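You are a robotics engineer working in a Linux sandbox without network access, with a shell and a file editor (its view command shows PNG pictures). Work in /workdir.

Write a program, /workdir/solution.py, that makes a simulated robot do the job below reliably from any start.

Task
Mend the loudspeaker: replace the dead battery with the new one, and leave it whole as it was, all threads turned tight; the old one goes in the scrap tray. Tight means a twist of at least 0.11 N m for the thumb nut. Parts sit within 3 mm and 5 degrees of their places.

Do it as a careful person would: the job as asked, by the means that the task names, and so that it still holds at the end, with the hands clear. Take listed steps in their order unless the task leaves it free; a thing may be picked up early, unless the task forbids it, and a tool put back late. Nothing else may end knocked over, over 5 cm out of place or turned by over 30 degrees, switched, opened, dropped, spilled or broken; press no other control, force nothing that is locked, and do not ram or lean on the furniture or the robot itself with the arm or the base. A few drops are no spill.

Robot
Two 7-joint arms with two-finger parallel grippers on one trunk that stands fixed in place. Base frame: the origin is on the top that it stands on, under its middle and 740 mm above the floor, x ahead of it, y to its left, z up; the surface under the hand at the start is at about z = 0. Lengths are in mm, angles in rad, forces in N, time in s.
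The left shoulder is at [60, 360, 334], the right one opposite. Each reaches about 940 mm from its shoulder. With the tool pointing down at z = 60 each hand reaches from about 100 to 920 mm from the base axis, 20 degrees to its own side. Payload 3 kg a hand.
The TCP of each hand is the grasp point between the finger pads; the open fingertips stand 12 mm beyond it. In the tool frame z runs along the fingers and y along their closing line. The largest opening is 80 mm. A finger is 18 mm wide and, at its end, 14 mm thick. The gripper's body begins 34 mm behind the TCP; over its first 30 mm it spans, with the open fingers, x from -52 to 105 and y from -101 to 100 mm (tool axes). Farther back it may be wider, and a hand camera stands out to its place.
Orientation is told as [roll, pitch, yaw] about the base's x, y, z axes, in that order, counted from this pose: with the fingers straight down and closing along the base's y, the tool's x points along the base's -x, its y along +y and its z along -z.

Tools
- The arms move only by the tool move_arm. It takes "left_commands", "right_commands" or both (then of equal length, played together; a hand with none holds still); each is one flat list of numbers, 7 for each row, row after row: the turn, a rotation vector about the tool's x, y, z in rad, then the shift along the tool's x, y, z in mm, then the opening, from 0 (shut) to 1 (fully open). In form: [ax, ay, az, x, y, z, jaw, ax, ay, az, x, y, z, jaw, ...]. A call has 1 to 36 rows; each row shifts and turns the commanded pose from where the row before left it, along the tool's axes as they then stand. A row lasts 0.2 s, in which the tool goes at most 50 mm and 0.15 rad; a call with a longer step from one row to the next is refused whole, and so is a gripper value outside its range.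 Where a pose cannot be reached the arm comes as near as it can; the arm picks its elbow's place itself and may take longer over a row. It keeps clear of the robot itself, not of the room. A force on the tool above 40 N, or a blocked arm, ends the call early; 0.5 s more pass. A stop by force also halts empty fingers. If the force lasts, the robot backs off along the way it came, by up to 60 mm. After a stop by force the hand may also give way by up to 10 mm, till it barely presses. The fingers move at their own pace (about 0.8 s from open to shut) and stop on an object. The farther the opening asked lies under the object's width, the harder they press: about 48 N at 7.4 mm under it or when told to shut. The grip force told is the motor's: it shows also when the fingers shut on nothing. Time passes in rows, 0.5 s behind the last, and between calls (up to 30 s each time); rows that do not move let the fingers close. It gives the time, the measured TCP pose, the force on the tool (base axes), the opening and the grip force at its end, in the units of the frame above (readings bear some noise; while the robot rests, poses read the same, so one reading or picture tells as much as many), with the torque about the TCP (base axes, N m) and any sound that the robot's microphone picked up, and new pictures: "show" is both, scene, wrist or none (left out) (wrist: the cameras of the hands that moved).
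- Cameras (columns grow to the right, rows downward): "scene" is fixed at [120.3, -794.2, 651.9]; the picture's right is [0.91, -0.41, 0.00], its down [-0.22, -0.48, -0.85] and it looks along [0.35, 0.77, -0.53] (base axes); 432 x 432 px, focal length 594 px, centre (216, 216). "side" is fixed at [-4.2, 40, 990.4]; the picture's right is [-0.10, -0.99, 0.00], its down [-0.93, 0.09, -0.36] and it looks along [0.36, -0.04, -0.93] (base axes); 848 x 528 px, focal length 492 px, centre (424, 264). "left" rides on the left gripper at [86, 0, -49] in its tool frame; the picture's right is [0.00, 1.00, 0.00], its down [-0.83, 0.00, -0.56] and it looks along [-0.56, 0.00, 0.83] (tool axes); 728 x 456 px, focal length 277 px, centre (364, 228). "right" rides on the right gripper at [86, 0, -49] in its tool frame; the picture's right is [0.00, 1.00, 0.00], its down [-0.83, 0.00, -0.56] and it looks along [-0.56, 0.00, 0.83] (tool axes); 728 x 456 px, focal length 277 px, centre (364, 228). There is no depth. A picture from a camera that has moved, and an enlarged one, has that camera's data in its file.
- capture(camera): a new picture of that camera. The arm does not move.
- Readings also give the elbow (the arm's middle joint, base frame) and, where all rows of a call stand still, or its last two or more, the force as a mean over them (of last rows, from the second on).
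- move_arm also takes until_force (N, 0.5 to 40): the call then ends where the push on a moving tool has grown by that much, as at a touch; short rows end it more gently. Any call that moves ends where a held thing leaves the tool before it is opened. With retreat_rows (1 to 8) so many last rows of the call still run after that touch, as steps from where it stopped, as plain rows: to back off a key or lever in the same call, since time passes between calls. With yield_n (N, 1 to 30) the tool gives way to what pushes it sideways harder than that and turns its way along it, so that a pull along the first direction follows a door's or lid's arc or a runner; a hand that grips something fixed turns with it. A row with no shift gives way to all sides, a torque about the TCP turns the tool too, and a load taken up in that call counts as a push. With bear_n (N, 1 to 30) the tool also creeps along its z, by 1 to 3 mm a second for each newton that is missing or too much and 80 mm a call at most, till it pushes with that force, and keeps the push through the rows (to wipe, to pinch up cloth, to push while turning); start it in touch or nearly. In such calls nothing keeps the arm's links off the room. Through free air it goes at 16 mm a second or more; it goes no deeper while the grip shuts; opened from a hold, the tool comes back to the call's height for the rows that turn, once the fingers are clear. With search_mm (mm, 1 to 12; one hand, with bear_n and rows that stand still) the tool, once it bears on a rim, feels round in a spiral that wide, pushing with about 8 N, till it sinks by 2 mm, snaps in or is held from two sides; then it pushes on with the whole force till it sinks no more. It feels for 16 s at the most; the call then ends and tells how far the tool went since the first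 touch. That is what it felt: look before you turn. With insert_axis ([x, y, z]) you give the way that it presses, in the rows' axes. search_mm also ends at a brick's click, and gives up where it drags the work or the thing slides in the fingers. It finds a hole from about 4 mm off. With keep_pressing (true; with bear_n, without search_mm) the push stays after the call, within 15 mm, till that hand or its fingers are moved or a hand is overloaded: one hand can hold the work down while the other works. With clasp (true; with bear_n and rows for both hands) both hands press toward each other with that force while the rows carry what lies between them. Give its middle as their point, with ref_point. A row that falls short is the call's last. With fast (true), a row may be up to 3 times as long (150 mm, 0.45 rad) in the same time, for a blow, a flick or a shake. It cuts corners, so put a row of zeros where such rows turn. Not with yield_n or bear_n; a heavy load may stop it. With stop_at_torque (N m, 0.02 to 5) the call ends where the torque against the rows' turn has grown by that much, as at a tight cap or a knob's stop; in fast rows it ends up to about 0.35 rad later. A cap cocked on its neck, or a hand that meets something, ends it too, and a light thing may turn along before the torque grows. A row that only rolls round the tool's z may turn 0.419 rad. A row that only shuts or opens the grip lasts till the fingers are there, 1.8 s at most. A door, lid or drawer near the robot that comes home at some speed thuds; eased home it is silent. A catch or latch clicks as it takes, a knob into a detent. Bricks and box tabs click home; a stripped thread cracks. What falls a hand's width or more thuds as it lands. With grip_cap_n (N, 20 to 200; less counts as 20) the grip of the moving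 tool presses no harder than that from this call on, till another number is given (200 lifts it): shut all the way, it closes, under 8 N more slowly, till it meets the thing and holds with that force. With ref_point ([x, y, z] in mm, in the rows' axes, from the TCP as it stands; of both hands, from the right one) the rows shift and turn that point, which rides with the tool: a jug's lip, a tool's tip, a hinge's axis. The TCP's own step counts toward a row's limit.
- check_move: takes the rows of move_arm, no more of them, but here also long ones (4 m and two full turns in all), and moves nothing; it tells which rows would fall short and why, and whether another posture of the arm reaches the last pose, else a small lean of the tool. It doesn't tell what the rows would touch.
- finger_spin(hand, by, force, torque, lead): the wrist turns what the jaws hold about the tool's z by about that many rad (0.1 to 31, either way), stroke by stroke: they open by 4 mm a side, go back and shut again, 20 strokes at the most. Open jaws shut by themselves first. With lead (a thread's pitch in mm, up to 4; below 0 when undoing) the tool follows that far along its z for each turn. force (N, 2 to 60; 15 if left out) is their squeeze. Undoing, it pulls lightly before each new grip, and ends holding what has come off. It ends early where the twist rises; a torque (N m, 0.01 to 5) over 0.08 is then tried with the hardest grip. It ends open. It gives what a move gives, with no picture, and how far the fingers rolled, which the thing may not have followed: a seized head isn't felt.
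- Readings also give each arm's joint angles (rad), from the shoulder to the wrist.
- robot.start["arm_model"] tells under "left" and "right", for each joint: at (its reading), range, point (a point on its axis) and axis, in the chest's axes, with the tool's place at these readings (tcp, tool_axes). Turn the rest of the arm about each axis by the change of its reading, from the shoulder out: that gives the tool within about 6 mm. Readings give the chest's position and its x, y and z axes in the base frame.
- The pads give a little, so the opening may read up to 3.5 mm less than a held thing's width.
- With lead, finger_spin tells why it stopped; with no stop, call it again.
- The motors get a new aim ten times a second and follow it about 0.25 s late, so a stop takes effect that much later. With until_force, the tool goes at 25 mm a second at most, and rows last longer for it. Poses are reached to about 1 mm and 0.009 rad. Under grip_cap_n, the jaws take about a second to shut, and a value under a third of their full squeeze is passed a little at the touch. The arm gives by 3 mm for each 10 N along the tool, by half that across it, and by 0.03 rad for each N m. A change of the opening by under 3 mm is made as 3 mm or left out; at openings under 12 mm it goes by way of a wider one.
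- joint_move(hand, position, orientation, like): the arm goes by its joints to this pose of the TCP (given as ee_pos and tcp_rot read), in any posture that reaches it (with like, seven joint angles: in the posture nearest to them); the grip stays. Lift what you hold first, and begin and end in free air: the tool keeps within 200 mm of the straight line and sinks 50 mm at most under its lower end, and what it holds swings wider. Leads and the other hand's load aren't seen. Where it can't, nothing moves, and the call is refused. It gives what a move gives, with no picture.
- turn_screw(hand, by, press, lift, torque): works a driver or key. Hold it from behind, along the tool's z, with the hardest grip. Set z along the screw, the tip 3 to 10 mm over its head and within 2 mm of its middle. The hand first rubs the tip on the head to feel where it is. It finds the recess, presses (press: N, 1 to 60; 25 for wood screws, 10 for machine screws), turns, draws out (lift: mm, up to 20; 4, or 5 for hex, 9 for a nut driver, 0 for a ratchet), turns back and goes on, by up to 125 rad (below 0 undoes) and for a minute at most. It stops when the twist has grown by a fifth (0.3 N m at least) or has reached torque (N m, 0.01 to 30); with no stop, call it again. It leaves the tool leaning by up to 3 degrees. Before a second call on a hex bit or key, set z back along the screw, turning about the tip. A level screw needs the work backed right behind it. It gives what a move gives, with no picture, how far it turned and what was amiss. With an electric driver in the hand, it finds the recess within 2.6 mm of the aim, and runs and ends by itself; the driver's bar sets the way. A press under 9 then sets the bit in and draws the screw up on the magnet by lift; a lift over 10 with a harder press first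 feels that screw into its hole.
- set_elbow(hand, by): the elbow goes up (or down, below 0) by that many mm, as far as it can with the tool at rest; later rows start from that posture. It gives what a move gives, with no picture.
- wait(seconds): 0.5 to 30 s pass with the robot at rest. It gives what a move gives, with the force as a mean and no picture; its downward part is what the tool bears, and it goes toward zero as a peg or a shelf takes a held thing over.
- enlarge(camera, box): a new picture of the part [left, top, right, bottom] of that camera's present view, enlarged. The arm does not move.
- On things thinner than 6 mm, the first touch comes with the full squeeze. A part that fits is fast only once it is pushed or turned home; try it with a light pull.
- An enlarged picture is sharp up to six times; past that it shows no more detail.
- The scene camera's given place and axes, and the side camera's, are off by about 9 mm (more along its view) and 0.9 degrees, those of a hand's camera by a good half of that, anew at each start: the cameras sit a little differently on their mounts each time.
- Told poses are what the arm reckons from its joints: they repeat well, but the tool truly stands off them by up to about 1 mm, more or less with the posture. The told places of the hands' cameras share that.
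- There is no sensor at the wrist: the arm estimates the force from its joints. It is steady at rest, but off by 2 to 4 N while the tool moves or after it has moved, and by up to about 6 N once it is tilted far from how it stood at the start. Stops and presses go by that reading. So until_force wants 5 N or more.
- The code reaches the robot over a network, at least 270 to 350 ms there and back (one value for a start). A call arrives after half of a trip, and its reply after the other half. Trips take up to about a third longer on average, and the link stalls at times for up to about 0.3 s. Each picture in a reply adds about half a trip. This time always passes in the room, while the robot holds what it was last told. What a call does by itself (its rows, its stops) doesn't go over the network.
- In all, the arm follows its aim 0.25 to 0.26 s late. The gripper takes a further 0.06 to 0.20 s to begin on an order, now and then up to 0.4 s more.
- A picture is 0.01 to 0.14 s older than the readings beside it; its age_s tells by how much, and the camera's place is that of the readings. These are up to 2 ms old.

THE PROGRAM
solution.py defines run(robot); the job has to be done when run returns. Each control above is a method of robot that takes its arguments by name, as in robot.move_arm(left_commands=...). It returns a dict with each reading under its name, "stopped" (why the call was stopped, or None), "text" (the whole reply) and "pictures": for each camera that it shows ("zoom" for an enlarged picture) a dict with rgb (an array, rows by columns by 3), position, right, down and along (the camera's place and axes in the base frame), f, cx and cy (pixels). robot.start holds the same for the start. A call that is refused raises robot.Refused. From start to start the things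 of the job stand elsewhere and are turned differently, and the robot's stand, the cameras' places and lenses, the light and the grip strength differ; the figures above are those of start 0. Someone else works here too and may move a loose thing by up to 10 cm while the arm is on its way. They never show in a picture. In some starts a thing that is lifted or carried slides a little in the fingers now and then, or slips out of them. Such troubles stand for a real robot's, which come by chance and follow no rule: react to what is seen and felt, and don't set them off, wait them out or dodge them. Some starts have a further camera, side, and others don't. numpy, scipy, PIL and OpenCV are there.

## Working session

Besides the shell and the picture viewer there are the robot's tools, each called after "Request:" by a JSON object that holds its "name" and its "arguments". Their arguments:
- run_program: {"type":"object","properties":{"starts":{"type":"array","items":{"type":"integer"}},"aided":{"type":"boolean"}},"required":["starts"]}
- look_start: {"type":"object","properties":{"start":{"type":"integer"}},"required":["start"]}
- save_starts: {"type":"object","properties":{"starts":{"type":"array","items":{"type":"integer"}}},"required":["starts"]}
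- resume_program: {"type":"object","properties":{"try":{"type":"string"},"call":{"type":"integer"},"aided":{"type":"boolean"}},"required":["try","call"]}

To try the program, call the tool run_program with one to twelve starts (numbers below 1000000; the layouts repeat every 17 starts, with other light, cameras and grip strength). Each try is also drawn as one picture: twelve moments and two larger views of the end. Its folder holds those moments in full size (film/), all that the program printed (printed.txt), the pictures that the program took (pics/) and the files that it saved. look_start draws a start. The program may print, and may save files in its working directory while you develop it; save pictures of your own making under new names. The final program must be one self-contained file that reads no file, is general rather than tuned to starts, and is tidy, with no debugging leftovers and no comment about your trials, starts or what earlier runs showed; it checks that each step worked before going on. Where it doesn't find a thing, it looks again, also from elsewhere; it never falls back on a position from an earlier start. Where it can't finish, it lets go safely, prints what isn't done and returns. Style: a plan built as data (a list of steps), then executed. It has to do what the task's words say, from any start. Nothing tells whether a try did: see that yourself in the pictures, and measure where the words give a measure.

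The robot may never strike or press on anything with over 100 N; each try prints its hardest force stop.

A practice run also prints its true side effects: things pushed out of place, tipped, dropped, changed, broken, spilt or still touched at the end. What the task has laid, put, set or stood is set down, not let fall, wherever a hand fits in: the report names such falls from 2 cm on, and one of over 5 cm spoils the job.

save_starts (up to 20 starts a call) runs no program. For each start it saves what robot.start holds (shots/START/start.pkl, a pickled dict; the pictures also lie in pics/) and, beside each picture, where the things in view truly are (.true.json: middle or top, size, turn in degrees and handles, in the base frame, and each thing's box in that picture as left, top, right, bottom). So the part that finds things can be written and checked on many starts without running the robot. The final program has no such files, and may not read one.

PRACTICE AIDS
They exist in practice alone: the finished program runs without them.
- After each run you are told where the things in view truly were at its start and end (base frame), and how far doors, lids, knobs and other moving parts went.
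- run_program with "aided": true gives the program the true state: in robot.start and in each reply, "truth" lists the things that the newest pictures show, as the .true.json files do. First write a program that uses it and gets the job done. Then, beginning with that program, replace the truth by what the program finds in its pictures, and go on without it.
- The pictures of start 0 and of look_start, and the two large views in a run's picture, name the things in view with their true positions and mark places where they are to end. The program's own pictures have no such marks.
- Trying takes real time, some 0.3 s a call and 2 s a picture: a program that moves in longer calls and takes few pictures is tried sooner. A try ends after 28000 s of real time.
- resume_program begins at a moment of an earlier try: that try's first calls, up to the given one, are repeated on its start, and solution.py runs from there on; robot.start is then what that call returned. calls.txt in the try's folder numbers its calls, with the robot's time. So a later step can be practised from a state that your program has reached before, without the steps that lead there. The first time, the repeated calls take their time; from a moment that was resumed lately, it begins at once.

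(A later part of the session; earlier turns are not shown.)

```bash
cd /workdir; sed -n 520,1000p solution.py
```

```text
    """The greatest height that unknown things can have on each cell, given the table that the views show."""
    heights = np.full(GROUND.shape[:2], TALLEST, np.float32)
    for view in views:
        clear = bare_table(view)
        for pose, size in known:
            clear |= view.silhouette(carry(pose, body_of(size)), 5)
        clear = (~ndimage.binary_opening(~clear, iterations=2, border_value=1)).astype(np.uint8)
        for z in np.arange(0.0, TALLEST, 8):
            pixels, covered = overhead(view, z)
            heights[(cv2.remap(clear, pixels.astype(np.float32), None, cv2.INTER_NEAREST) > 0)
                    & covered & (heights > z)] = z
    beyond = GROUND[:, 0, 0] > 400
    overhang = np.maximum.accumulate(heights[beyond], 0)
    heights[beyond] = np.where(overhang > 100, overhang, heights[beyond])
    for pose, size in ROBOT_FOOTPRINTS:
        stamp(heights, pose, size)
    return heights


def mesh(x_low, x_high, y_low, y_high, z):
    x, y = np.meshgrid(np.linspace(x_low, x_high, int((x_high - x_low) / 12) + 2),
                       np.linspace(y_low, y_high, int((y_high - y_low) / 12) + 2))
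    return np.c_[x.ravel(), y.ravel(), np.full(x.size, z)]


def underside(part, z=0.0):
    return mesh(-part.size[0] / 2, part.size[0] / 2, -part.size[1] / 2, part.size[1] / 2, z)


def gripper_points(opening):
    """Points on the underside of the gripper, in the tool frame."""
    finger = np.vstack([mesh(-9, 9, opening / 2, opening / 2 + 14, FINGERTIP),
                        mesh(-10, 10, opening / 2 + 20, opening / 2 + 27, -10)])
    return np.vstack([finger, finger * [1, -1, 1], mesh(-30, 30, -101, 101, -34), mesh(40, 105, -26, 26, -34),
                      mesh(-52, -45, -40, 40, -45), circle(130, -130)[::3], circle(150, -220)[::3]])


class Room:
    """A map of heights, and what fits above it."""

    def __init__(self, heights):
        self.heights, self.widened = heights, {}

    def fits(self, poses, points, margin):
        """For each of the poses, whether the points stay off everything when that is widened by the margin."""
        if margin not in self.widened:
            disc = cv2.getStructuringElement(cv2.MORPH_ELLIPSE, (2 * round(abs(margin) / CELL_MM) + 1,) * 2)
            self.widened[margin] = (cv2.dilate if margin > 0 else cv2.erode)(self.heights, disc)
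        poses = np.asarray(poses)
        placed = points @ poses[:, :3, :3].transpose(0, 2, 1) + poses[:, None, :3, 3]
        below = self.widened[margin][cells_of(placed)]
        return np.all((below == 0) | (placed[..., 2] > below + 2), axis=1)

    def cost(self, poses, points, fines):
        """For each of the poses, the sum of the fines for the margins that it does not keep."""
        return sum(fine * ~self.fits(poses, points, margin) for margin, fine in fines.items())


# ---------------------------------------------------------------- the arms

SHOULDERS = {"left": np.array([60.0, 360.0, 334.0]), "right": np.array([60.0, -360.0, 334.0])}
UPPER_ARM, FOREARM, WRIST_LENGTH, WRIST_OFFSET = 326.6, 392.8, 207.0, 88.0
FOREARM_CRANK, LEAST_BEND = .21, -.25
HAND_ROOM, WRIST_ROOM = 205.0, 165.0  # how far these keep from the other shoulder
WRIST_MIDDLE, WRIST_PLAY = .785, 2.62  # the hand's yaw, counted from the direction in which the arm reaches
PLAIN_POSTURE = [.8, 0, 0, 2.2, 0, 1.2, -.7]
FULLY_OPEN = 80.0


class Arm:
    """One arm. aim is the pose that it has been told to take, tool the one that it reads."""

    def __init__(self, robot, side):
        self.robot, self.side, self.shoulder = robot, side, SHOULDERS[side]
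        self.read(robot.start)
        self.aim, self.opening = self.tool, min(self.width, FULLY_OPEN)
        self.least_stretch, self.most_stretch = 230.0, 710.0

    def read(self, reply):
        turn = Rotation.from_euler("xyz", reply[self.side + "_tcp_rot"]).as_matrix()
        self.tool = frame(turn, reply[self.side + "_ee_pos"]) @ FINGERS_DOWN
        self.width, self.reply = reply[self.side + "_width"], reply

    def middle_yaw(self, pose):
        x, y, _ = pose[:3, 3] - self.shoulder
        return math.atan2(y, x) + WRIST_MIDDLE

    def yaw(self, pose):
        """The hand's yaw, counted within the wrist's range."""
        middle = self.middle_yaw(pose)
        return middle + wrap(yaw_of(pose @ FINGERS_DOWN) - middle)

    def twist(self, pose):
        """How far the wrist is turned from the middle of its range."""
        return abs(self.yaw(pose) - self.middle_yaw(pose))

    def posture(self, pose):
        """The distance from the shoulder to the wrist, and the angle between the forearm and the hand."""
        x, y, z = carry(inverse(pose), self.shoulder)
        out, up = math.hypot(x, y) - WRIST_OFFSET, z + WRIST_LENGTH
        stretch = math.hypot(out, up)
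        cosine = (stretch ** 2 + FOREARM ** 2 - UPPER_ARM ** 2) / (2 * stretch * FOREARM)
        return stretch, math.atan2(up, out) + math.asin(min(cosine, 1)) - FOREARM_CRANK

    def reaches(self, pose, reserve=0):
        """Whether the arm can take the pose with some mm to spare, clear of the other arm's shoulder."""
        tip, other, (stretch, bend) = pose[:2, 3], self.shoulder[:2] * [1, -1], self.posture(pose)
        return (self.least_stretch + reserve < stretch < self.most_stretch - reserve
                and bend > LEAST_BEND + reserve / 200
                and math.dist(tip, other) > HAND_ROOM + reserve
                and math.dist(tip - WRIST_LENGTH * pose[:2, 2], other) > WRIST_ROOM + reserve
                and self.twist(pose) < WRIST_PLAY - reserve / 100)

    def coordinates(self, pose):
        """The hand's position, its yaw, and the lean that is left."""
        yaw = self.yaw(pose)
        return np.r_[pose[:3, 3], yaw, step_of(flat(yaw=-yaw) @ pose @ FINGERS_DOWN)[3:5]]

    def line(self, start, goal, pace=40.0, turn=.14):
        """The poses from start to goal, at most pace mm and turn rad apart."""
        start, goal = self.coordinates(start), self.coordinates(goal)
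        change = goal - start
        count = math.ceil(max(np.linalg.norm(change[:3]) / pace, np.linalg.norm(change[3:]) / turn, 1))
        return [flat(*at[:4]) @ nudge([0, 0, 0, at[4], at[5], 0]) @ FINGERS_DOWN
                for at in np.linspace(start, goal, count + 1)[1:]]

    @staticmethod
    def roll(start, angle, rise=0.0, turn=.41):
        """The poses from start on that turn the hand about its own axis, counter-clockwise as seen from above."""
        shares = np.linspace(0, 1, math.ceil(abs(angle) / turn) + 1)
        return [start @ nudge([0, 0, -rise * share, 0, 0, -angle * share]) for share in shares]

    def follow(self, poses, openings=None, **options):
        """Moves through the poses, one a row. Gives why it stopped, or None if it went all the way."""
        openings = np.broadcast_to(self.opening if openings is None else openings, len(poses))
        for first in range(0, len(poses), 36):
            batch = poses[first:first + 36]
            steps = [step_of(inverse(start) @ end) for start, end in zip([self.aim, *batch], batch)]
            rows = [[*step[3:], *step[:3], opening / FULLY_OPEN] for step, opening in zip(steps, openings[first:])]
            commands = {self.side + "_commands": np.round(rows, 6).ravel().tolist()}
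            shown = options.get("show", "none") if first + 36 >= len(poses) else "none"
            reply = self.robot.move_arm(**{**options, **commands, "show": shown})
            self.aim, self.opening = batch[-1], rows[-1][-1] * FULLY_OPEN
            self.read(reply)
            self.catch_up(steps[-1][:3], "bear_n" in options)
            if reply["stopped"]:
                return reply["stopped"]
        return None

    def catch_up(self, heading, crept):
        """Brings the aim into line with what the robot has made of its orders."""
        miss, text = step_of(inverse(self.aim) @ self.tool)[:3], self.reply["text"]
        if "row's line" in text and heading @ heading > .01:
            self.aim = self.aim @ flat(*heading * (miss @ heading) / (heading @ heading))
        elif self.reply["stopped"]:
            self.aim = self.tool
        elif crept:
            self.aim = self.aim @ flat(*miss)
        elif "out of reach" in text and np.linalg.norm(miss) > 3:
            stretch, self.aim = self.posture(self.aim)[0], self.tool
            if stretch < self.least_stretch + 20:
                self.least_stretch += 20
            elif stretch > self.most_stretch - 20:
                self.most_stretch -= 20
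            raise Setback("a pose was out of reach")

    def settle(self):
        """In free air the reading shows the aim, but for some scatter."""
        miss, scatter = step_of(inverse(self.aim) @ self.tool), np.array([.7] * 3 + [.006] * 3)
        self.aim = self.aim @ nudge(miss - np.clip(miss, -scatter, scatter) * [.7, .7, .7, 1, 1, 1])

    def go(self, poses, openings=None, **options):
        """Moves through the poses where nothing should be in the way."""
        reason = self.follow(poses, openings, **options)
        if reason:
            raise Setback(f"the {self.side} arm was stopped: {reason}")

    def swing(self, goal, posture):
        """Goes to a pose by the joints, in the posture nearest to the given one."""
        angles = Rotation.from_matrix((goal @ FINGERS_DOWN)[:3, :3]).as_euler("xyz")
        self.read(self.robot.joint_move(hand=self.side, position=goal[:3, 3].tolist(), orientation=angles.tolist(),
                                        like=posture))
        self.aim = self.tool

    def untwist(self):
        """Turning the hand brings the upper arm round little by little.

        This undoes it: high above the bench, or on the way up there if a joint has come to its end."""
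        height, jammed = self.tool[2, 3], "at its end" in self.reply["text"]
        if abs(self.reply[self.side + "_joint angles"][2]) > .5 and (height > 250 or jammed):
            self.swing(raised(self.tool, max(320 - height, 0)), PLAIN_POSTURE)

    def heard(self, sound):
        return any(line.startswith("heard") and sound in line for line in self.reply["text"].splitlines())


# ---------------------------------------------------------------- looking, taking and setting down

LOOK_HEIGHT, FINGER_ROOM, BENCH_MIDDLE = 60.0, 10.0, (330.0, 0.0)
CRAMPED = 15  # from this cost on, a grip is likely to meet something
SHELL_LOOKOUTS = [hand_pose(-43, 0, 100, math.pi, .6), hand_pose(-30, 0, 100, math.pi, .45)]  # camera above the middle
PARKED, PARKED_POSTURE = hand_pose(140, 310, 790, -.55), [.55, -.7, 0, 1.3, 0, 2.5, 0]  # the left hand, out of the way
LEVEL_HAND = frame([[-1, 0, 0], [0, 0, -1], [0, -1, 0]], (320, -60, 300))  # the left hand, pointing to the right
LEVEL_POSTURE = [.7, -.5, 0, 2.6, 2.1, 1, -1]


class Bench:
    """Where everything is, as far as the hand camera has shown it."""

    def __init__(self):
        self.ground = np.full(GROUND.shape[:2], TALLEST, np.float32)
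        self.speaker = flat()
        self.stack = [SHELL, DEAD_CELL, BOARD, PLATE, *NUTS, COVER]
        self.loose, self.faces = {}, {}

    def place_of(self, part):
        return self.speaker @ part.seat if part in self.stack else self.loose.get(part)

    def forget(self, part):
        self.loose.pop(part, None)
        self.stack = [other for other in self.stack if other is not part]

    def things(self, *without):
        """The pose and size of each thing that is not on the map of the ground."""
        return ([(self.speaker, size) for size in JIG_SIZES]
                + [(self.speaker @ flat(x), (8, 8, STUD_TOP)) for x in (-STUD_X, STUD_X)]
                + [(self.place_of(part), part.size) for part in [*self.stack, *self.loose] if part not in without])

    def room(self, *without, on_ground=True):
        heights = self.ground * on_ground
        for pose, size in self.things(*without):
            stamp(heights, pose, size)
        return Room(heights)

    def orient(self, views, part, options, likely):
        """Of some poses with the same outline, the one in which its top looks as at first, or else the likely one."""
        def score(option):
            looks = resemblance(views, part, option, self.faces[part]) if part in self.faces else 0
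            return looks + .05 * (option[:3, 0] @ likely[:3, 0] + option[:3, 2] @ likely[:3, 2])

        return max(options, key=score)

    def note(self, part, pose):
        """Notes a pose that was measured in space; a nut may have fallen on its stud."""
        if part in NUTS:
            pose = pose @ flat(yaw=math.atan2(-pose[2, 0], pose[2, 1]))
        rest, body = part.rest(side_of(pose)), body_of(part.size)
        place = levelled(pose @ inverse(rest), 0)
        on_table = (self.room(part, on_ground=False).fits([place], underside(part), 0)[0]
                    and np.abs(carry(pose, body) - carry(place @ rest, body)).max() < 4.5)
        if part in NUTS and apart(pose, self.speaker @ part.seat) < 3 and tilt_of(pose) < .3:
            self.stack.append(part)
        else:
            self.loose[part] = place @ rest if on_table else pose

    def spot(self, view, part):
        """Looks for a loose part in a picture and notes its place. Gives whether it was seen."""
        last = self.loose.get(part)
        others = self.room(part, on_ground=last is not None)
        poses = [pose for pose in search(view, part) if others.fits([pose], np.zeros((1, 3)), 5)[0]]
        if not poses:
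            return False
        pose = poses[0] if last is None else min(poses, key=lambda pose: apart(pose, last))
        turned = last is not None and pose[:3, 0] @ last[:3, 0] < 0
        self.loose[part] = pose @ flat(yaw=math.pi * turned)
        return True


class Hand:
    """The right hand with its camera, and the left one as its helper.

    held is the part in the right hand, hold that part's pose in the tool frame.
    astray is a part that may lie anyhow, with the pose in which it was last.
    barred are the poses in which the hand has failed to get at a part."""

    def __init__(self, robot):
        self.arm, self.helper, self.bench = Arm(robot, "right"), Arm(robot, "left"), Bench()
        self.eye = Eye(robot.start["pictures"]["right"], self.arm.tool)
        self.held = self.held_width = self.astray = None
        self.hold = self.bias = flat()
        self.barred = []

    def lose(self, part, pose, why):
        """Forgets a part's place. Gives the setback to raise."""
        self.bench.forget(part)
        self.held, self.astray = None, (part, pose)
        return Setback(f"the {part.name} {why}")

    def feel(self, poses, openings=None, **options):
        """Moves, and gives whether a touch or a twist ended the move."""
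        reason = self.arm.follow(poses, openings, **options)
        if self.held and self.arm.width < self.held_width - 4:
            raise self.lose(self.held, self.arm.tool @ self.hold, "slipped out of the fingers")
        return bool(reason)

    def move(self, poses, openings=None, **options):
        if self.feel(poses, openings, **options):
            raise Setback("the arm was stopped: " + self.arm.reply["stopped"])

    def look(self, poses=(), openings=None):
        """Moves through the poses and takes a picture."""
        self.move([*poses, poses[-1] if poses else self.arm.aim], openings, show="wrist")
        return View(self.arm.reply["pictures"]["right"], self.arm.tool, self.eye)

    def slide_room(self):
        """The room to keep under the held part: as far as it can slide before it leaves the fingers, and some more."""
        return FINGERTIP - carry(self.hold, body_of(self.held.size))[:, 2].min() + 5

    def crossing(self, goal, opening):
        """The ends of the lowest clear way from above the hand to above the goal.

        It passes tall things closely where a wider berth would take a long climb."""
        arm, points = self.arm, gripper_points(opening)
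        if self.held:
            load = np.vstack([body_of(self.held.size), underside(self.held)])
            points = np.vstack([points, carry(self.hold, load) + [0, 0, self.slide_room()]])
        known, ground = self.bench.room(on_ground=False), Room(self.bench.ground)
        climbs = np.arange(min(max(arm.aim[2, 3], goal[2, 3]), 130), 500, 6)
        options = [(height + fine, height, margin) for height in climbs for margin, fine in ((12, 0), (5, 100), (0, 200))]
        for _, height, margin in sorted(options):
            start, end = (raised(pose, max(height - pose[2, 3], 0)) for pose in (arm.aim, goal))
            way = arm.line(start, end, 8)
            if known.fits(way, points, 12).all() and ground.fits(way, points, margin).all():
                break
        return start, end

    def look_from(self, goal, opening=None):
        """Goes up, across and down to the goal, and takes a picture there."""
        arm, pace = self.arm, 25 if self.held else 45
        opening = arm.opening if opening is None else opening
        start, end = self.crossing(goal, max(opening, arm.width))
        up, onward = arm.line(arm.aim, start, pace / 2), [start, *arm.line(start, end, pace), end, *arm.line(end, goal, pace)]
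        view = self.look(up + onward, [arm.opening] * len(up) + [opening] * (len(onward) + 1))
        arm.settle()
        return view

    def look_down(self, x, y, yaw=QUARTER, z=320.0):
        """Takes a picture of the bench round (x, y) from above everything, or from as near as the arm reaches."""
        places = np.linspace((x, y), BENCH_MIDDLE, 20)
        poses = [flat(*place, 0, yaw) @ hand_pose(-.1 * z, 0, z, 0, .3) for place in places]
        try:
            return self.look_from(max(poses, key=lambda pose: self.arm.reaches(pose, 15)), FULLY_OPEN)
        finally:
            self.arm.untwist()

    def survey(self):
        """Looks over the bench for loose things that have been moved."""
        x, y = self.bench.speaker[:2, 3]
        view = self.look_down(x + 20, y - 60, z=360)
        for part, pose in list(self.bench.loose.items()):
            if lies_flat(pose):
                self.bench.spot(view, part)

    def find(self, part):
        """Looks for a part from one place after another, first round where it was last."""
        last = self.bench.loose.get(part, self.bench.speaker)
        x, y = np.clip(last[:2, 3], (300, -150), (480, 300))
        for dx, dy, yaw in [(0, 0, QUARTER), (0, 0, 0), (0, 0, math.pi), (80, -150, QUARTER), (0, 150, QUARTER)]:
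            if lies_flat(last) and self.bench.spot(self.look_down(x + dx, y + dy, yaw), part):
                return
        if part is TRAY:
            raise Setback(f"the {part.name} is nowhere to be seen")
        self.locate(part, last)

    def look_round(self, part):
        """Three pictures of a loose part, from close by and from different sides."""
        arm, centre = self.arm, (self.bench.loose[part] @ part.middle)[:3, 3]
        options = [flat(*centre, yaw) @ nudge([0, 0, 0, 0, pitch, 0]) @ hand_pose(0, 0, height, 0)
                   for height in (90, 170) for pitch in (0, .5) for yaw in np.arange(12) * math.pi / 6]
        costs = (self.bench.room().cost(options, gripper_points(FULLY_OPEN), {0: 1000, 12: 300})
                 + [2000 * (not arm.reaches(pose, 10)) + math.dist(pose[:3, 3], centre) / 2 + 30 * (1 + pose[2, 2])
                    + 10 * abs(arm.yaw(pose) - QUARTER) for pose in options])
        views = []
        for _ in range(3):
            views.append(self.look_from(options[np.argmin(costs)], FULLY_OPEN))
            costs += [max(130 - apart(pose @ self.eye.mount, views[-1].camera), 0) for pose in options]
        return views

    def locate(self, part, last):
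        """Measures the pose of a part that may lie anyhow: from high above first, then from close by."""
        bench = self.bench
        bench.forget(part)
        self.astray, room = (part, last), bench.room(TRAY)
        twins = [bench.place_of(nut) for nut in NUTS if part in NUTS and bench.place_of(nut) is not None]

        def doubt(pose):
            middle = pose @ part.middle
            impossible = not -4 < middle[2, 3] < 90 or any(apart(middle, twin) < 14 for twin in twins)
            buried = not room.fits([raised(middle, 10)], np.zeros((1, 3)), -5)[0]
            return impossible + .35 * buried + min(apart(pose, last) / 1500, .15)

        x, y = np.clip(last[:2, 3], (300, -100), (450, 250))
        for yaw, spread in ((QUARTER, 1), (math.pi, 2), (0, 2)):
            views = [self.look_down(x + dx, y + dy * spread, yaw) for dx, dy in ((0, 0), (-30, 90), (50, -90))]
            for rough in triangulate(views, part, doubt, .3)[:2]:
                bench.loose[part] = rough
                close = self.look_round(part)
                bench.forget(part)
                for pose in triangulate(close, part, lambda pose: doubt(pose) + (apart(pose, rough) > 40), .42):
                    options = [refine(close, part, option, LOOSE_SPREAD)[0] for option in part.look_alikes(pose)]
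                    bench.note(part, bench.orient(close, part, options, last))
                    self.astray = None
                    return
        raise Setback(f"the {part.name} is nowhere to be seen")

    def choose_grip(self, part, to_fit, favourite):
        """The grip on a loose part that leaves the most room, and its cost; one that suits if it is to be fitted."""
        room, place, costs = self.bench.room(part), self.bench.loose[part], []
        grips = [grip for grip in part.grips if grip.side == side_of(place)]
        for number, grip in enumerate(grips):
            pose, points = place @ grip.pose, gripper_points(grip.width + FINGER_ROOM)
            body = carry(grip.pose, points[points[:, 2] < 0])
            in_part = np.abs(body - [0, 0, part.size[2] / 2]) < np.array(part.size) / 2 + 2
            possible = (self.arm.reaches(pose) and carry(pose, points)[:, 2].min() > 0
                        and not in_part.all(axis=1).any())
            costs.append(room.cost([pose], points, {-20: 10, -10: 10, -5: 10, 0: 10, 2.5: 4, 5: 2, 10: .5})[0]
                         + 100 * (not possible) + 15 * sum(size_of(inverse(bad) @ pose) < 5 for bad in self.barred)
                         + 3 * (to_fit and not grip.suits) + 5 * (1 + pose[2, 2]) + .01 * number - (grip is favourite))
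        return grips[np.argmin(costs)], min(costs)

    def shove(self, part):
        """Pushes a part that the fingers cannot get round toward the open, if there is a way."""
        arm, bench, fingers, options = self.arm, self.bench, gripper_points(0), []
        room, fixed = bench.room(part), bench.room(*[other for other in bench.loose if other is not TRAY])
        middle = bench.loose[part] @ part.middle
        height = FINGERTIP + np.clip(middle[2, 3] - 2, 1, 8)
        for turn, flip, length in itertools.product(range(4), (-1, 1), range(30, 181, 15)):
            ahead, half = levelled(middle, 0) @ flat(yaw=turn * QUARTER), part.size[turn % 2] / 2
            tips = [ahead @ hand_pose(along - half - 14, 0, height, flip * QUARTER) for along in range(-15, length + 1, 5)]
            lane = mesh(half, half + length, -part.size[1] / 4, part.size[1] / 4, middle[2, 3])
            if (arm.reaches(tips[0], 10) and arm.reaches(tips[-1], 10) and room.fits(tips[:1], fingers, 0)[0]
                    and fixed.fits(tips, fingers, 0).all() and fixed.fits([ahead], lane, 0)[0]):
                shift = flat(*ahead[:3, 0] * length)
                cost = room.cost([shift @ levelled(middle, 0)], underside(part), dict.fromkeys((-10, -5, 0, 12, 25), 250))
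                options.append((cost[0] + length + 10 * arm.twist(tips[0]), shift, tips))
        if not options:
            return
        _, shift, tips = min(options, key=lambda option: option[0])
        self.look_from(raised(tips[0], LOOK_HEIGHT), 0)
        if not self.feel(arm.line(arm.aim, tips[0], 5), until_force=10):
            self.feel(tips, until_force=15)
        self.move([flat(*-5 * shift[:3, 3] / np.linalg.norm(shift[:3, 3])) @ arm.aim])
        self.locate(part, shift @ bench.loose[part])

    def inspect(self, part, to_fit=False):
        """Finds a loose part and measures its place from close by. Gives the grip to take it with."""
        bench, grip = self.bench, None
        if part not in bench.loose:
            self.find(part)
        if self.choose_grip(part, to_fit, None)[1] > CRAMPED:
            self.shove(part)
        for attempt in range(6):
            expected, grip = bench.loose[part], self.choose_grip(part, to_fit, grip)[0]
            try:
                view = self.look_from(raised(expected @ grip.pose, LOOK_HEIGHT), FULLY_OPEN)
            except Setback:
                self.barred.append(expected @ grip.pose)
                raise
            pose, agreement = refine([view], part, expected, reaches=FAR)
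            if agreement < (.55 if lies_flat(pose) else .4):
                self.barred.append(expected @ grip.pose)
                self.find(part)
                continue
            headings = part.look_alikes(pose)[:2]
            if part is NEW_CELL and part not in bench.faces:
                bench.faces[part] = max([face_of(view, part, option) for option in headings], key=label_side)
            pose = bench.loose[part] = bench.orient([view], part, headings, pose)
            if size_of(inverse(expected) @ pose) < 12 and (attempt > 2 or self.choose_grip(part, to_fit, grip)[0] is grip):
                return grip
        raise Setback(f"the {part.name}'s place could not be measured")

    def inspect_speaker(self, part):
        """Measures the pose of a part that sits in the speaker, and by those without play the speaker's own."""
        bench = self.bench
        expected = bench.place_of(part)
        poses = SHELL_LOOKOUTS if part is SHELL else [raised(part.grips[0].pose, LOOK_HEIGHT)]
        view = self.look_from(max([expected @ pose for pose in poses], key=lambda pose: self.arm.reaches(pose, 20)), FULLY_OPEN)
        found, agreement = refine([view], part, expected)
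        if agreement < .45 or apart(found, expected) > 3.5 or abs(yaw_of(inverse(expected) @ found)) > math.radians(5):
            raise Setback(f"the {part.name} does not sit in its place")
        if part in (BOARD, PLATE, COVER):
```

```bash
cd /workdir; sed -n 1000,1510p solution.py
```

```text
        if part in (BOARD, PLATE, COVER):
            bench.faces.setdefault(part, face_of(view, part, found))
        if part in (SHELL, PLATE, COVER):
            bench.speaker = levelled(found @ inverse(part.seat), 0)
        return found

    def grasp(self, part, pose, grip):
        """Comes down from the looking height and shuts the fingers on a part."""
        arm, goal = self.arm, pose @ grip.pose
        above, near = raised(goal, LOOK_HEIGHT), goal @ flat(25 * goal[2, 0], 0, 25 * goal[2, 2])
        path = [arm.aim, *arm.line(arm.aim, above), *arm.line(above, near, 5), *arm.line(near, goal, 5)]
        if self.feel(path, grip.width + FINGER_ROOM, until_force=12):
            if math.dist(arm.tool[:3, 3], goal[:3, 3]) > 3:
                self.barred.append(goal)
                raise Setback(f"the fingers met something on their way to the {part.name}")
            self.move([raised(arm.tool, .5)])
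        view = self.look([arm.aim], 0)
        if abs(arm.width + .8 - grip.width) > 3:
            self.move([arm.aim], grip.width + FINGER_ROOM)
            raise Setback(f"the fingers missed the {part.name}")
        seen, agreement = refine([view], part, pose)
        self.take_up(view, part, seen if agreement > .3 else pose)

    def take_up(self, view, part, pose):
        """Notes how a part lies in the fingers, and by how much a picture alone would misjudge that."""
        self.held, self.hold, self.held_width = part, inverse(view.tool) @ pose, self.arm.width
        self.bias = inverse(refine([view], part, pose, SLIDE_SPREAD, axes=view.tool)[0]) @ pose
        self.bench.forget(part)

    def check_hold(self, view):
        """Measures how the part lies in the fingers now."""
        expected = view.tool @ self.hold @ inverse(self.bias)
        pose, agreement = refine([view], self.held, expected, SLIDE_SPREAD, VERY_FAR, view.tool)
        if agreement < .3:
            pose, agreement = refine([view], self.held, expected, TWIST_SPREAD, VERY_FAR, view.tool)
        if agreement > max(refine([view], self.held, expected, [1e-4] * 6, (3,))[1] + .15, .4):
            self.hold = inverse(view.tool) @ pose @ self.bias

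    def lower(self, target, clearance):
        """Brings the held part down on the target till it touches. Gives how far above the target it stopped."""
        arm, clearance = self.arm, max(clearance, self.slide_room())
        self.check_hold(self.look_from(raised(target, clearance) @ inverse(self.hold)))
        goal = target @ inverse(self.hold)
        above, near, below = (raised(goal, height) for height in (clearance, 5, -5))
        self.feel([*arm.line(arm.aim, above), above, *arm.line(above, near, 4), *arm.line(near, below, 1.5)], until_force=8)
        gap = clearance + 2
        while 1.5 < self.height_above(target) < gap - 1:
            gap = self.height_above(target)
            self.feel(arm.line(arm.aim, below, 2), until_force=11)
        if self.height_above(target) > 1.5:
            self.check_hold(self.look())
        return self.height_above(target)

    def height_above(self, target):
        return (self.arm.tool @ self.hold)[2, 3] - target[2, 3]

    def let_go(self):
        """Takes the push off the part and opens the fingers. Gives the pose in which it was left."""
        arm = self.arm
        pose, self.held = arm.tool @ self.hold, None
        relaxed = raised(arm.aim, max(arm.tool[2, 3] - arm.aim[2, 3], 0))
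        self.move([relaxed, relaxed], [arm.opening, min(arm.width + FINGER_ROOM, FULLY_OPEN)])
        return pose

    def tips(self):
        """Whether the hand holds a nut that it can bring nearer to upright by leaning."""
        return self.held in NUTS and self.hold[2, 2] > -.7 and self.hold[0, 2] > .3

    def resting(self):
        """The pose in which to set the held part down: tipped, or else as it hangs."""
        if self.tips():
            return self.held.on_table(hand_pose(0, 0, 0, 0, NUT_TIPPING) @ self.hold)
        return self.held.rest(side_of(FINGERS_DOWN @ self.hold))

    def next_grip(self):
        """The hand's pose in taking the held part up again from where it will rest."""
        if self.tips():
            return hand_pose(0, 0, 15, 0)
        rest = self.resting()
        return rest @ next(grip.pose for grip in self.held.grips if grip.side == side_of(rest) and grip.suits)

    def free_places(self):
        """Places on the table for the held part where it can also be taken up again, the best first."""
        arm, part, room = self.arm, self.held, self.bench.room()
        holds, yaw = [self.resting() @ inverse(self.hold), self.next_grip()], yaw_of(self.bench.speaker)
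        turns = (0, -1, 1, 2)
        places = [flat(x, y, 0, yaw + turn * QUARTER) for x in range(190, 500, 15) for y in range(-250, 480, 15) for turn in turns]
        places = np.array([place for place in places if all(arm.reaches(place @ hold, 30) for hold in holds)])
        hands = [carry(hold, gripper_points(arm.width + FINGER_ROOM)) for hold in holds]
        costs = (room.cost(places, underside(part), {-5: 20000, 7.5: 5000, 15: 500, 25: 250, 35: 100})
                 + room.cost(places, hands[0], {-20: 10000, -10: 10000, 2.5: 5000, 10: 400, 20: 80})
                 + room.cost(places, hands[1], {-10: 1500, 2.5: 1500, 10: 200, 20: 40})
                 + [apart(place, self.bench.speaker) + 30 * abs(arm.yaw(place @ holds[0]) - arm.yaw(arm.aim))
                    + sum(150 * max(arm.twist(place @ hold) - 1.9, 0) for hold in holds) for place in places])
        return places[np.argsort(costs)]

    def place_in_tray(self):
        """The best place in the scrap tray for the held part; it may lean if the arm needs that."""
        arm, grip, tray = self.arm, self.resting() @ inverse(self.hold), self.bench.loose[TRAY]
        options = [(tray @ flat(x, y, TRAY_FLOOR + 25 * math.sin(abs(lean)), turn) @ nudge([0, 0, 0, 0, lean, 0]),
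                    math.hypot(x, y) + 200 * abs(lean))
                   for x in (0, -18, 18) for y in (0, -9, 9) for lean in (0, -.3, .3, -.6, .6)
                   for turn in np.arange(12) * math.pi / 6]
        hands = [place @ grip for place, _ in options]
        costs = (self.bench.room(TRAY).cost(hands, gripper_points(arm.width + FINGER_ROOM), {0: 1000, 10: 100, 25: 20})
                 + [fine + 5000 * (not arm.reaches(hand, 10) or hand[2, 0] < -.35) + 5 * abs(arm.yaw(hand) - QUARTER)
                    for hand, (_, fine) in zip(hands, options)])
        return options[np.argmin(costs)][0] @ self.resting()

    def touch_down(self):
        """Brings the held part down on a free place of the table. Gives its pose there."""
        places = self.free_places()
        for _ in range(3):
            target = places[0] @ self.resting()
            try:
                if self.lower(target, 55) < 5:
                    return target
            except Setback:
                if not self.held:
                    raise
            places = [place for place in places if apart(place, places[0]) > 130]
        raise Setback(f"no place was free for the {self.held.name}")

    def lay_aside(self):
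        """Sets the held part down on the table."""
        part, target = self.held, self.touch_down()
        self.bench.loose[part] = target
        self.let_go()
        view = self.look(self.arm.line(self.arm.aim, raised(self.arm.aim, LOOK_HEIGHT)))
        if part in NUTS and not lies_flat(target):
            return self.locate(part, target)
        self.bench.loose[part], agreement = refine([view], part, target, reaches=FAR)
        if agreement < .5:
            raise self.lose(part, target, "does not lie where it was put")

    def turn_over(self):
        """Hands the held part to the left hand, which rolls it upright, and takes it back."""
        arm, helper, part = self.arm, self.helper, self.held
        side, end = side_of(FINGERS_DOWN @ self.hold), -np.sign(self.hold[0, 0])
        angle = wrap(-end * side * QUARTER - .5) + .5
        level = LEVEL_HAND @ flat(yaw=np.sign(angle) * QUARTER)
        jaws = flat(*level[:3, 3], end * QUARTER)
        inset = inverse(part.middle @ flat(end * (part.size[0] / 2 - 8)))
        lying, upright = jaws @ rolled(side) @ inset, jaws @ inset
        grip = part.spare_grip(0, -part.size[0] / 4, -.3, math.pi * (end < 0))
        self.check_hold(self.look_from(flat(y=-60) @ lying @ inverse(self.hold)))
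        helper.swing(raised(LEVEL_HAND, 200), LEVEL_POSTURE)
        try:
            helper.go(helper.roll(helper.aim, -np.sign(angle) * QUARTER) + helper.line(raised(level, 200), level))
            self.move(arm.line(arm.aim, lying @ inverse(self.hold), 5), until_force=12)
            helper.go([level], 0)
            if abs(helper.width - arm.width) > 4:
                raise Setback(f"the left hand missed the {part.name}")
            self.let_go()
            self.astray = (part, upright)
            self.look_from(raised(upright @ grip.pose, LOOK_HEIGHT), FULLY_OPEN)
            helper.go(helper.roll(level, angle))
            self.grasp(part, refine([self.look()], part, upright, (4, 4, .01, .02, .02, .05))[0], grip)
            self.astray = None
        finally:
            back = flat(y=40) @ helper.aim
            helper.go([helper.aim, *helper.line(helper.aim, back, 20), *helper.line(back, raised(back, 200))], FULLY_OPEN)
            helper.swing(PARKED, PARKED_POSTURE)
        arm.untwist()

    def recover(self):
        """Finds the part that has gone astray and, unless it is scrap, brings it to lie upright on the table."""
        part, bench = self.astray[0], self.bench
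        self.locate(*self.astray)
        if part in bench.loose and part is not DEAD_CELL:
            self.set_right(part)

    def set_right(self, part):
        """Takes a loose part as it lies and sets it down upright, in several stages if need be."""
        for _ in range(5):
            if lies_flat(self.bench.loose[part]):
                return
            grip = self.inspect(part, to_fit=side_of(self.bench.loose[part]) > 0)
            self.grasp(part, self.bench.loose[part], grip)
            if grip.side and grip.suits and part not in NUTS:
                self.turn_over()
            self.lay_aside()
        raise Setback(f"the {part.name} could not be set upright")

    def fetch(self, part):
        """Takes a loose part in a grip that suits the speaker, by way of a better place if need be."""
        for _ in range(3):
            grip = self.inspect(part, to_fit=True)
            if not lies_flat(self.bench.loose[part]):
                self.set_right(part)
                continue
            self.grasp(part, self.bench.loose[part], grip)
            if grip.suits:
                return
            self.lay_aside()
        raise Setback(f"the {part.name} could not be gripped the right way")


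# ---------------------------------------------------------------- the steps

STROKE, NUT_OPENING = 4.6, 27.0
ATTEMPTS = 8


def fold_away(hand, _):
    """Lifts both hands clear of the bench and parks the left one."""
    for arm in (hand.helper, hand.arm):
        top = flat(-30, 0, max(380 - arm.aim[2, 3], 0)) @ arm.aim
        onward = arm.line(top, flat(120, 40, -60) @ PARKED) if arm is hand.helper else []
        arm.go(arm.line(arm.aim, top) + onward, FULLY_OPEN)
    hand.helper.swing(PARKED, PARKED_POSTURE)


def find_speaker(hand):
    """Gives a picture that shows the closed speaker, and its cover's pose."""
    for x, y, yaw in [(300, -20, QUARTER), (300, 150, QUARTER), (330, 80, 0), (300, -200, QUARTER)]:
        view = hand.look_down(x, y, yaw, 380)
        hand.eye.learn_table(view)
        for cover in search(view, COVER, COVER.seat[2, 3]):
            return view, cover @ flat(yaw=math.pi * (wrap(yaw_of(cover)) > 0))
    raise Setback("the speaker is nowhere to be seen")


def map_bench(hand, _):
    """Finds the speaker, calibrates the camera on it, and maps what stands round it."""
    arm, bench = hand.arm, hand.bench
    overview, cover = find_speaker(hand)
    poses = [cover @ hand_pose(x, 0, 116, yaw) for x, yaw in ((0, math.pi), (0, -QUARTER), (0, QUARTER), (70, QUARTER))]
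    close_views = [hand.look_from(poses[0])] + [hand.look(arm.line(arm.aim, pose)) for pose in poses[1:]]
    cover = hand.eye.calibrate(close_views + [overview], cover)
    if cover is None:
        raise Setback("the pictures of the speaker do not agree")
    bench.speaker = levelled(cover, 0)
    x, y = cover[:2, 3]
    views = [hand.look_down(x, y - 40, 0, 380), hand.look_from(hand_pose(x + 200, y - 100, 380, math.pi)), overview]
    for part in (TRAY, NEW_CELL):
        any(bench.spot(view, part) for view in views)
    bench.ground = carve(views, bench.things())


def take_out(hand, part):
    """Grips a part that sits in the speaker."""
    hand.grasp(part, hand.inspect_speaker(part), part.grips[0])


def unclip(hand):
    """Pulls the cover off while its side pressure holds the shell against the jig's rim."""
    arm, sideways = hand.arm, hand.bench.speaker[:3, 1]
    start = arm.aim
    for lean in (8, 11, 14):
        leaning = flat(*lean * sideways) @ start
        hand.move(arm.line(arm.aim, leaning, 2))
        for lift in range(2, 12):
            hand.move([raised(leaning, lift)])
            if arm.heard("pop"):
                hand.move(arm.line(arm.aim, raised(start, lift)))
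                return
            if arm.tool[2, 3] > start[2, 3] + 4:
                break
        hand.move(arm.line(arm.aim, start, 3))
    hand.let_go()
    hand.bench.stack.append(COVER)
    raise Setback("the cover did not come off")


def nut_grip(hand, nut, height, angle):
    """The hand's pose at the start of a stroke by that angle."""
    stud = hand.bench.speaker @ nut.seat
    return hand_pose(*stud[:2, 3], height + nut.grips[0].pose[2, 3], hand.arm.middle_yaw(stud) - angle / 2)


def stroke(hand, nut, height, angle, pace=.41, **options):
    """Takes a new grip on a nut with its underside at that height and turns it by the angle (above 0: off).

    Gives how far it turned, and whether it met resistance."""
    arm, grip = hand.arm, nut_grip(hand, nut, height, angle)
    hand.move([*arm.roll(arm.aim, arm.yaw(grip) - arm.yaw(arm.aim)), grip], NUT_OPENING)
    arm.settle()
    rise = np.clip(height + angle * THREAD_LEAD, nut.seat[2, 3], NUT_ON_STUD) - height
    resisted = hand.feel(arm.roll(grip, angle, rise, pace), 0, **options)
    if abs(arm.width - 16.7) > 3:
        hand.move([arm.aim], NUT_OPENING)
        raise hand.lose(nut, hand.bench.place_of(nut), "is not on its stud")
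    return abs(arm.yaw(arm.tool) - arm.yaw(grip)), resisted


def plate_height(view, bench, nut):
    plate = refine([view], PLATE, bench.place_of(PLATE), (2, 2, 3, .02, .04, .02))[0]
    return (plate @ flat(nut.seat[0, 3], 0, PLATE.size[2]))[2, 3]


def unscrew(hand, nut):
    """Turns a nut till it lifts off without the speaker."""
    arm, bench = hand.arm, hand.bench
    hand.inspect_speaker(PLATE)
    stud, turned = bench.place_of(nut), 0.0
    grip = nut_grip(hand, nut, stud[2, 3], STROKE)
    hand.look_from(raised(grip, 30), NUT_OPENING)
    hand.move(arm.line(arm.aim, grip, 5), until_force=12)
    while turned < 2 * THREAD_TURN:
        turned += stroke(hand, nut, min(stud[2, 3] + turned * THREAD_LEAD, NUT_ON_STUD), STROKE)[0]
        if turned > THREAD_TURN + 2:
            before, after = hand.look(), hand.look([raised(arm.aim, 3.5)])
            if plate_height(after, bench, nut) - plate_height(before, bench, nut) < 1.5:
                resting = refine([before], nut, levelled(stud, NUT_ON_STUD))[0]
                return hand.take_up(after, nut, after.tool @ inverse(before.tool) @ resting)
            hand.move([raised(arm.aim, -3.5)])
    raise Setback(f"the {nut.name} did not come off")


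def remove(hand, part):
    """Takes a part off the speaker and lays it on the table."""
    if part not in hand.bench.stack:
        hand.inspect(part)
        return
    if part in NUTS:
        unscrew(hand, part)
    else:
        take_out(hand, part)
    if part is COVER:
        unclip(hand)
    hand.lay_aside()


def check_tray(bench, view):
    tray, agreement = refine([view], TRAY, bench.loose[TRAY], reaches=(30, 14, 8))
    if agreement < .4 or apart(tray, bench.loose[TRAY]) > 8:
        del bench.loose[TRAY]
        raise Setback("the scrap tray has been moved")


def in_tray(bench, part, pose):
    corners = carry(inverse(bench.loose[TRAY]) @ pose, body_of(part.size))
    return np.all(np.abs(corners[:, :2]) < np.array(TRAY.size[:2]) / 2 + 2) and corners[:, 2].min() < TRAY_FLOOR + 4


def scrap(hand, part):
    """Lays a part in the scrap tray."""
    arm, bench = hand.arm, hand.bench
    if TRAY not in bench.loose:
        hand.find(TRAY)
    if part in bench.stack:
        take_out(hand, part)
    elif in_tray(bench, part, bench.loose[part]):
        return bench.forget(part)
    else:
        grip = hand.inspect(part)
        hand.grasp(part, bench.loose[part], grip)
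    target = hand.place_in_tray()
    check_tray(bench, hand.look_from(raised(target, 70) @ inverse(hand.hold)))
    if hand.lower(target, 30) > 6:
        raise Setback(f"the {part.name} did not reach the tray's floor")
    rest = hand.resting()
    left = levelled(hand.let_go(), TRAY_FLOOR) @ rest
    view = hand.look(arm.line(arm.aim, raised(arm.aim, 90)))
    left, agreement = refine([view], part, left, reaches=(30, 14, 6))
    if agreement < .5 or not in_tray(bench, part, left):
        raise hand.lose(part, left, "does not lie in the tray")


def bring(hand, part):
    """Measures the speaker's place, then fetches the part that comes next."""
    hand.inspect_speaker(PLATE if PLATE in hand.bench.stack else SHELL)
    hand.fetch(part)


def insert(hand, part, target, snug=1.5, allowed=1.5):
    """Lowers the held part into the speaker, feeling round for the way in if it stands on an edge."""
    arm = hand.arm
    if hand.lower(target, max(part.entry - target[2, 3], 0) + hand.slide_room() + 2) > snug:
        hand.feel([arm.aim] * 2, bear_n=8, search_mm=4)
        hand.feel(arm.line(arm.aim, raised(arm.aim, -hand.height_above(target) - 4), 2), until_force=8)
    gap = hand.height_above(target)
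    if not -2.5 < gap < allowed:
        if part in NUTS and gap < 0:  # upside down, a nut slides over the stud without taking its thread
            hand.hold = part.look_alikes(hand.hold)[2]
        hand.lay_aside()
        raise hand.lose(part, hand.bench.place_of(part), "did not go into its place")


def leave(hand, part):
    """Lets go of a part in the speaker and checks that it sits there."""
    pose = hand.let_go()
    hand.bench.stack.append(part)
    try:
        hand.inspect_speaker(part)
    except Setback:
        raise hand.lose(part, pose, "does not sit in its place") from None


def fit(hand, part):
    """Lays a part in its place in the speaker."""
    bring(hand, part)
    insert(hand, part, hand.bench.speaker @ part.seat)
    leave(hand, part)


def tighten(hand, nut):
    """Runs a nut down its stud, then turns it slowly till it has resisted twice. Gives whether it did."""
    turned, resisted_before = 0.0, False
    for _ in range(20):
        height = max(NUT_ON_STUD - turned * THREAD_LEAD, nut.seat[2, 3])
        if turned < THREAD_TURN - 2.5:
            turned += stroke(hand, nut, height, -min(STROKE, THREAD_TURN - 1.5 - turned), stop_at_torque=.3)[0]
            continue
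        angle, resisted = stroke(hand, nut, height, -2.6, pace=.075, stop_at_torque=.25)
        turned += angle
        if resisted and resisted_before and angle < .4:
            return True
        resisted_before = resisted
    return False


def screw_on(hand, nut):
    """Sets a nut on its stud and turns it tight."""
    arm, bench = hand.arm, hand.bench
    if nut in bench.stack:
        unscrew(hand, nut)
        hand.lay_aside()
    bring(hand, nut)
    grip = nut_grip(hand, nut, NUT_ON_STUD, -STROKE)
    insert(hand, nut, flat(*grip[:2, 3], NUT_ON_STUD, yaw_of(grip @ hand.hold)), 1.2, 2.5)
    hand.let_go()
    bench.stack.append(nut)
    tight = tighten(hand, nut)
    hand.move([arm.aim, *arm.line(arm.aim, raised(arm.aim, 30), 15)], NUT_OPENING)
    if not tight:
        raise Setback(f"the {nut.name} does not get tight")


def push_home(hand):
    """Pushes straight down, harder step by step, till there is a snap. Gives whether it came."""
    arm = hand.arm
    for depth in (6, *[1.5] * 12):
        x, y, push = arm.reply["right_wrist_force"]
        if push > 34:
            break
        hand.feel([flat(.1 * x, .1 * y, -depth) @ arm.aim] * 2)
        if arm.heard("snap"):
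            return True
    return False


def clip_on(hand, cover):
    """Sets the cover on the shell and pushes it home."""
    bring(hand, cover)
    insert(hand, cover, hand.bench.speaker @ cover.seat, 2.5, 2.5)
    if not (hand.arm.heard("snap") or push_home(hand)):
        raise Setback("the cover did not snap in")
    hand.let_go()
    hand.bench.stack.append(cover)


def stand_back(hand, _):
    hand.inspect_speaker(COVER)
    hand.survey()


Step = namedtuple("Step", "aim action part")
PLAN = [
    Step("lift the hands clear", fold_away, None),
    Step("find the speaker and map the bench", map_bench, None),
    Step("take off the cover", remove, COVER),
    *[Step(f"unscrew the {nut.name}", remove, nut) for nut in NUTS],
    Step("take out the driver plate", remove, PLATE),
    Step("take out the board", remove, BOARD),
    Step("put the dead battery in the scrap tray", scrap, DEAD_CELL),
    Step("put in the new battery", fit, NEW_CELL),
    Step("put back the board", fit, BOARD),
    Step("put back the driver plate", fit, PLATE),
    *[Step(f"screw the {nut.name} tight", screw_on, nut) for nut in NUTS],
    Step("clip the cover on", clip_on, COVER),
    Step("check the speaker and stand back", stand_back, None),
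]


def carry_out(step, hand, refused):
    """Tries a step till it has worked, each time with an empty hand. Gives whether it did."""
    for _ in range(ATTEMPTS):
        try:
            if hand.held:
                hand.lay_aside()
            if step.part:
                hand.survey()
            if hand.astray:
                hand.recover()
            step.action(hand, step.part)
            return True
        except (Setback, refused) as trouble:
            print(f"While trying to {step.aim}: {trouble}.")
    return False


def withdraw(hand, refused):
    """Sets down what the hand holds, opens it and lifts it clear, as far as each of these can be done."""
    arm = hand.arm
    for action in (lambda: hand.held and hand.lay_aside(),
                   lambda: hand.held and hand.feel(arm.line(arm.aim, raised(arm.aim, -arm.aim[2, 3])), until_force=8),
                   hand.let_go, lambda: arm.go(arm.line(arm.aim, raised(arm.aim, max(300 - arm.aim[2, 3], 0))))):
        with contextlib.suppress(Setback, refused):
            action()


def run(robot):
    hand = Hand(robot)
    for number, step in enumerate(PLAN):
        if not carry_out(step, hand, robot.Refused):
            withdraw(hand, robot.Refused)
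            print("Not done: " + "; ".join(rest.aim for rest in PLAN[number:]) + ".")
            return
    print("The loudspeaker is mended.")
```

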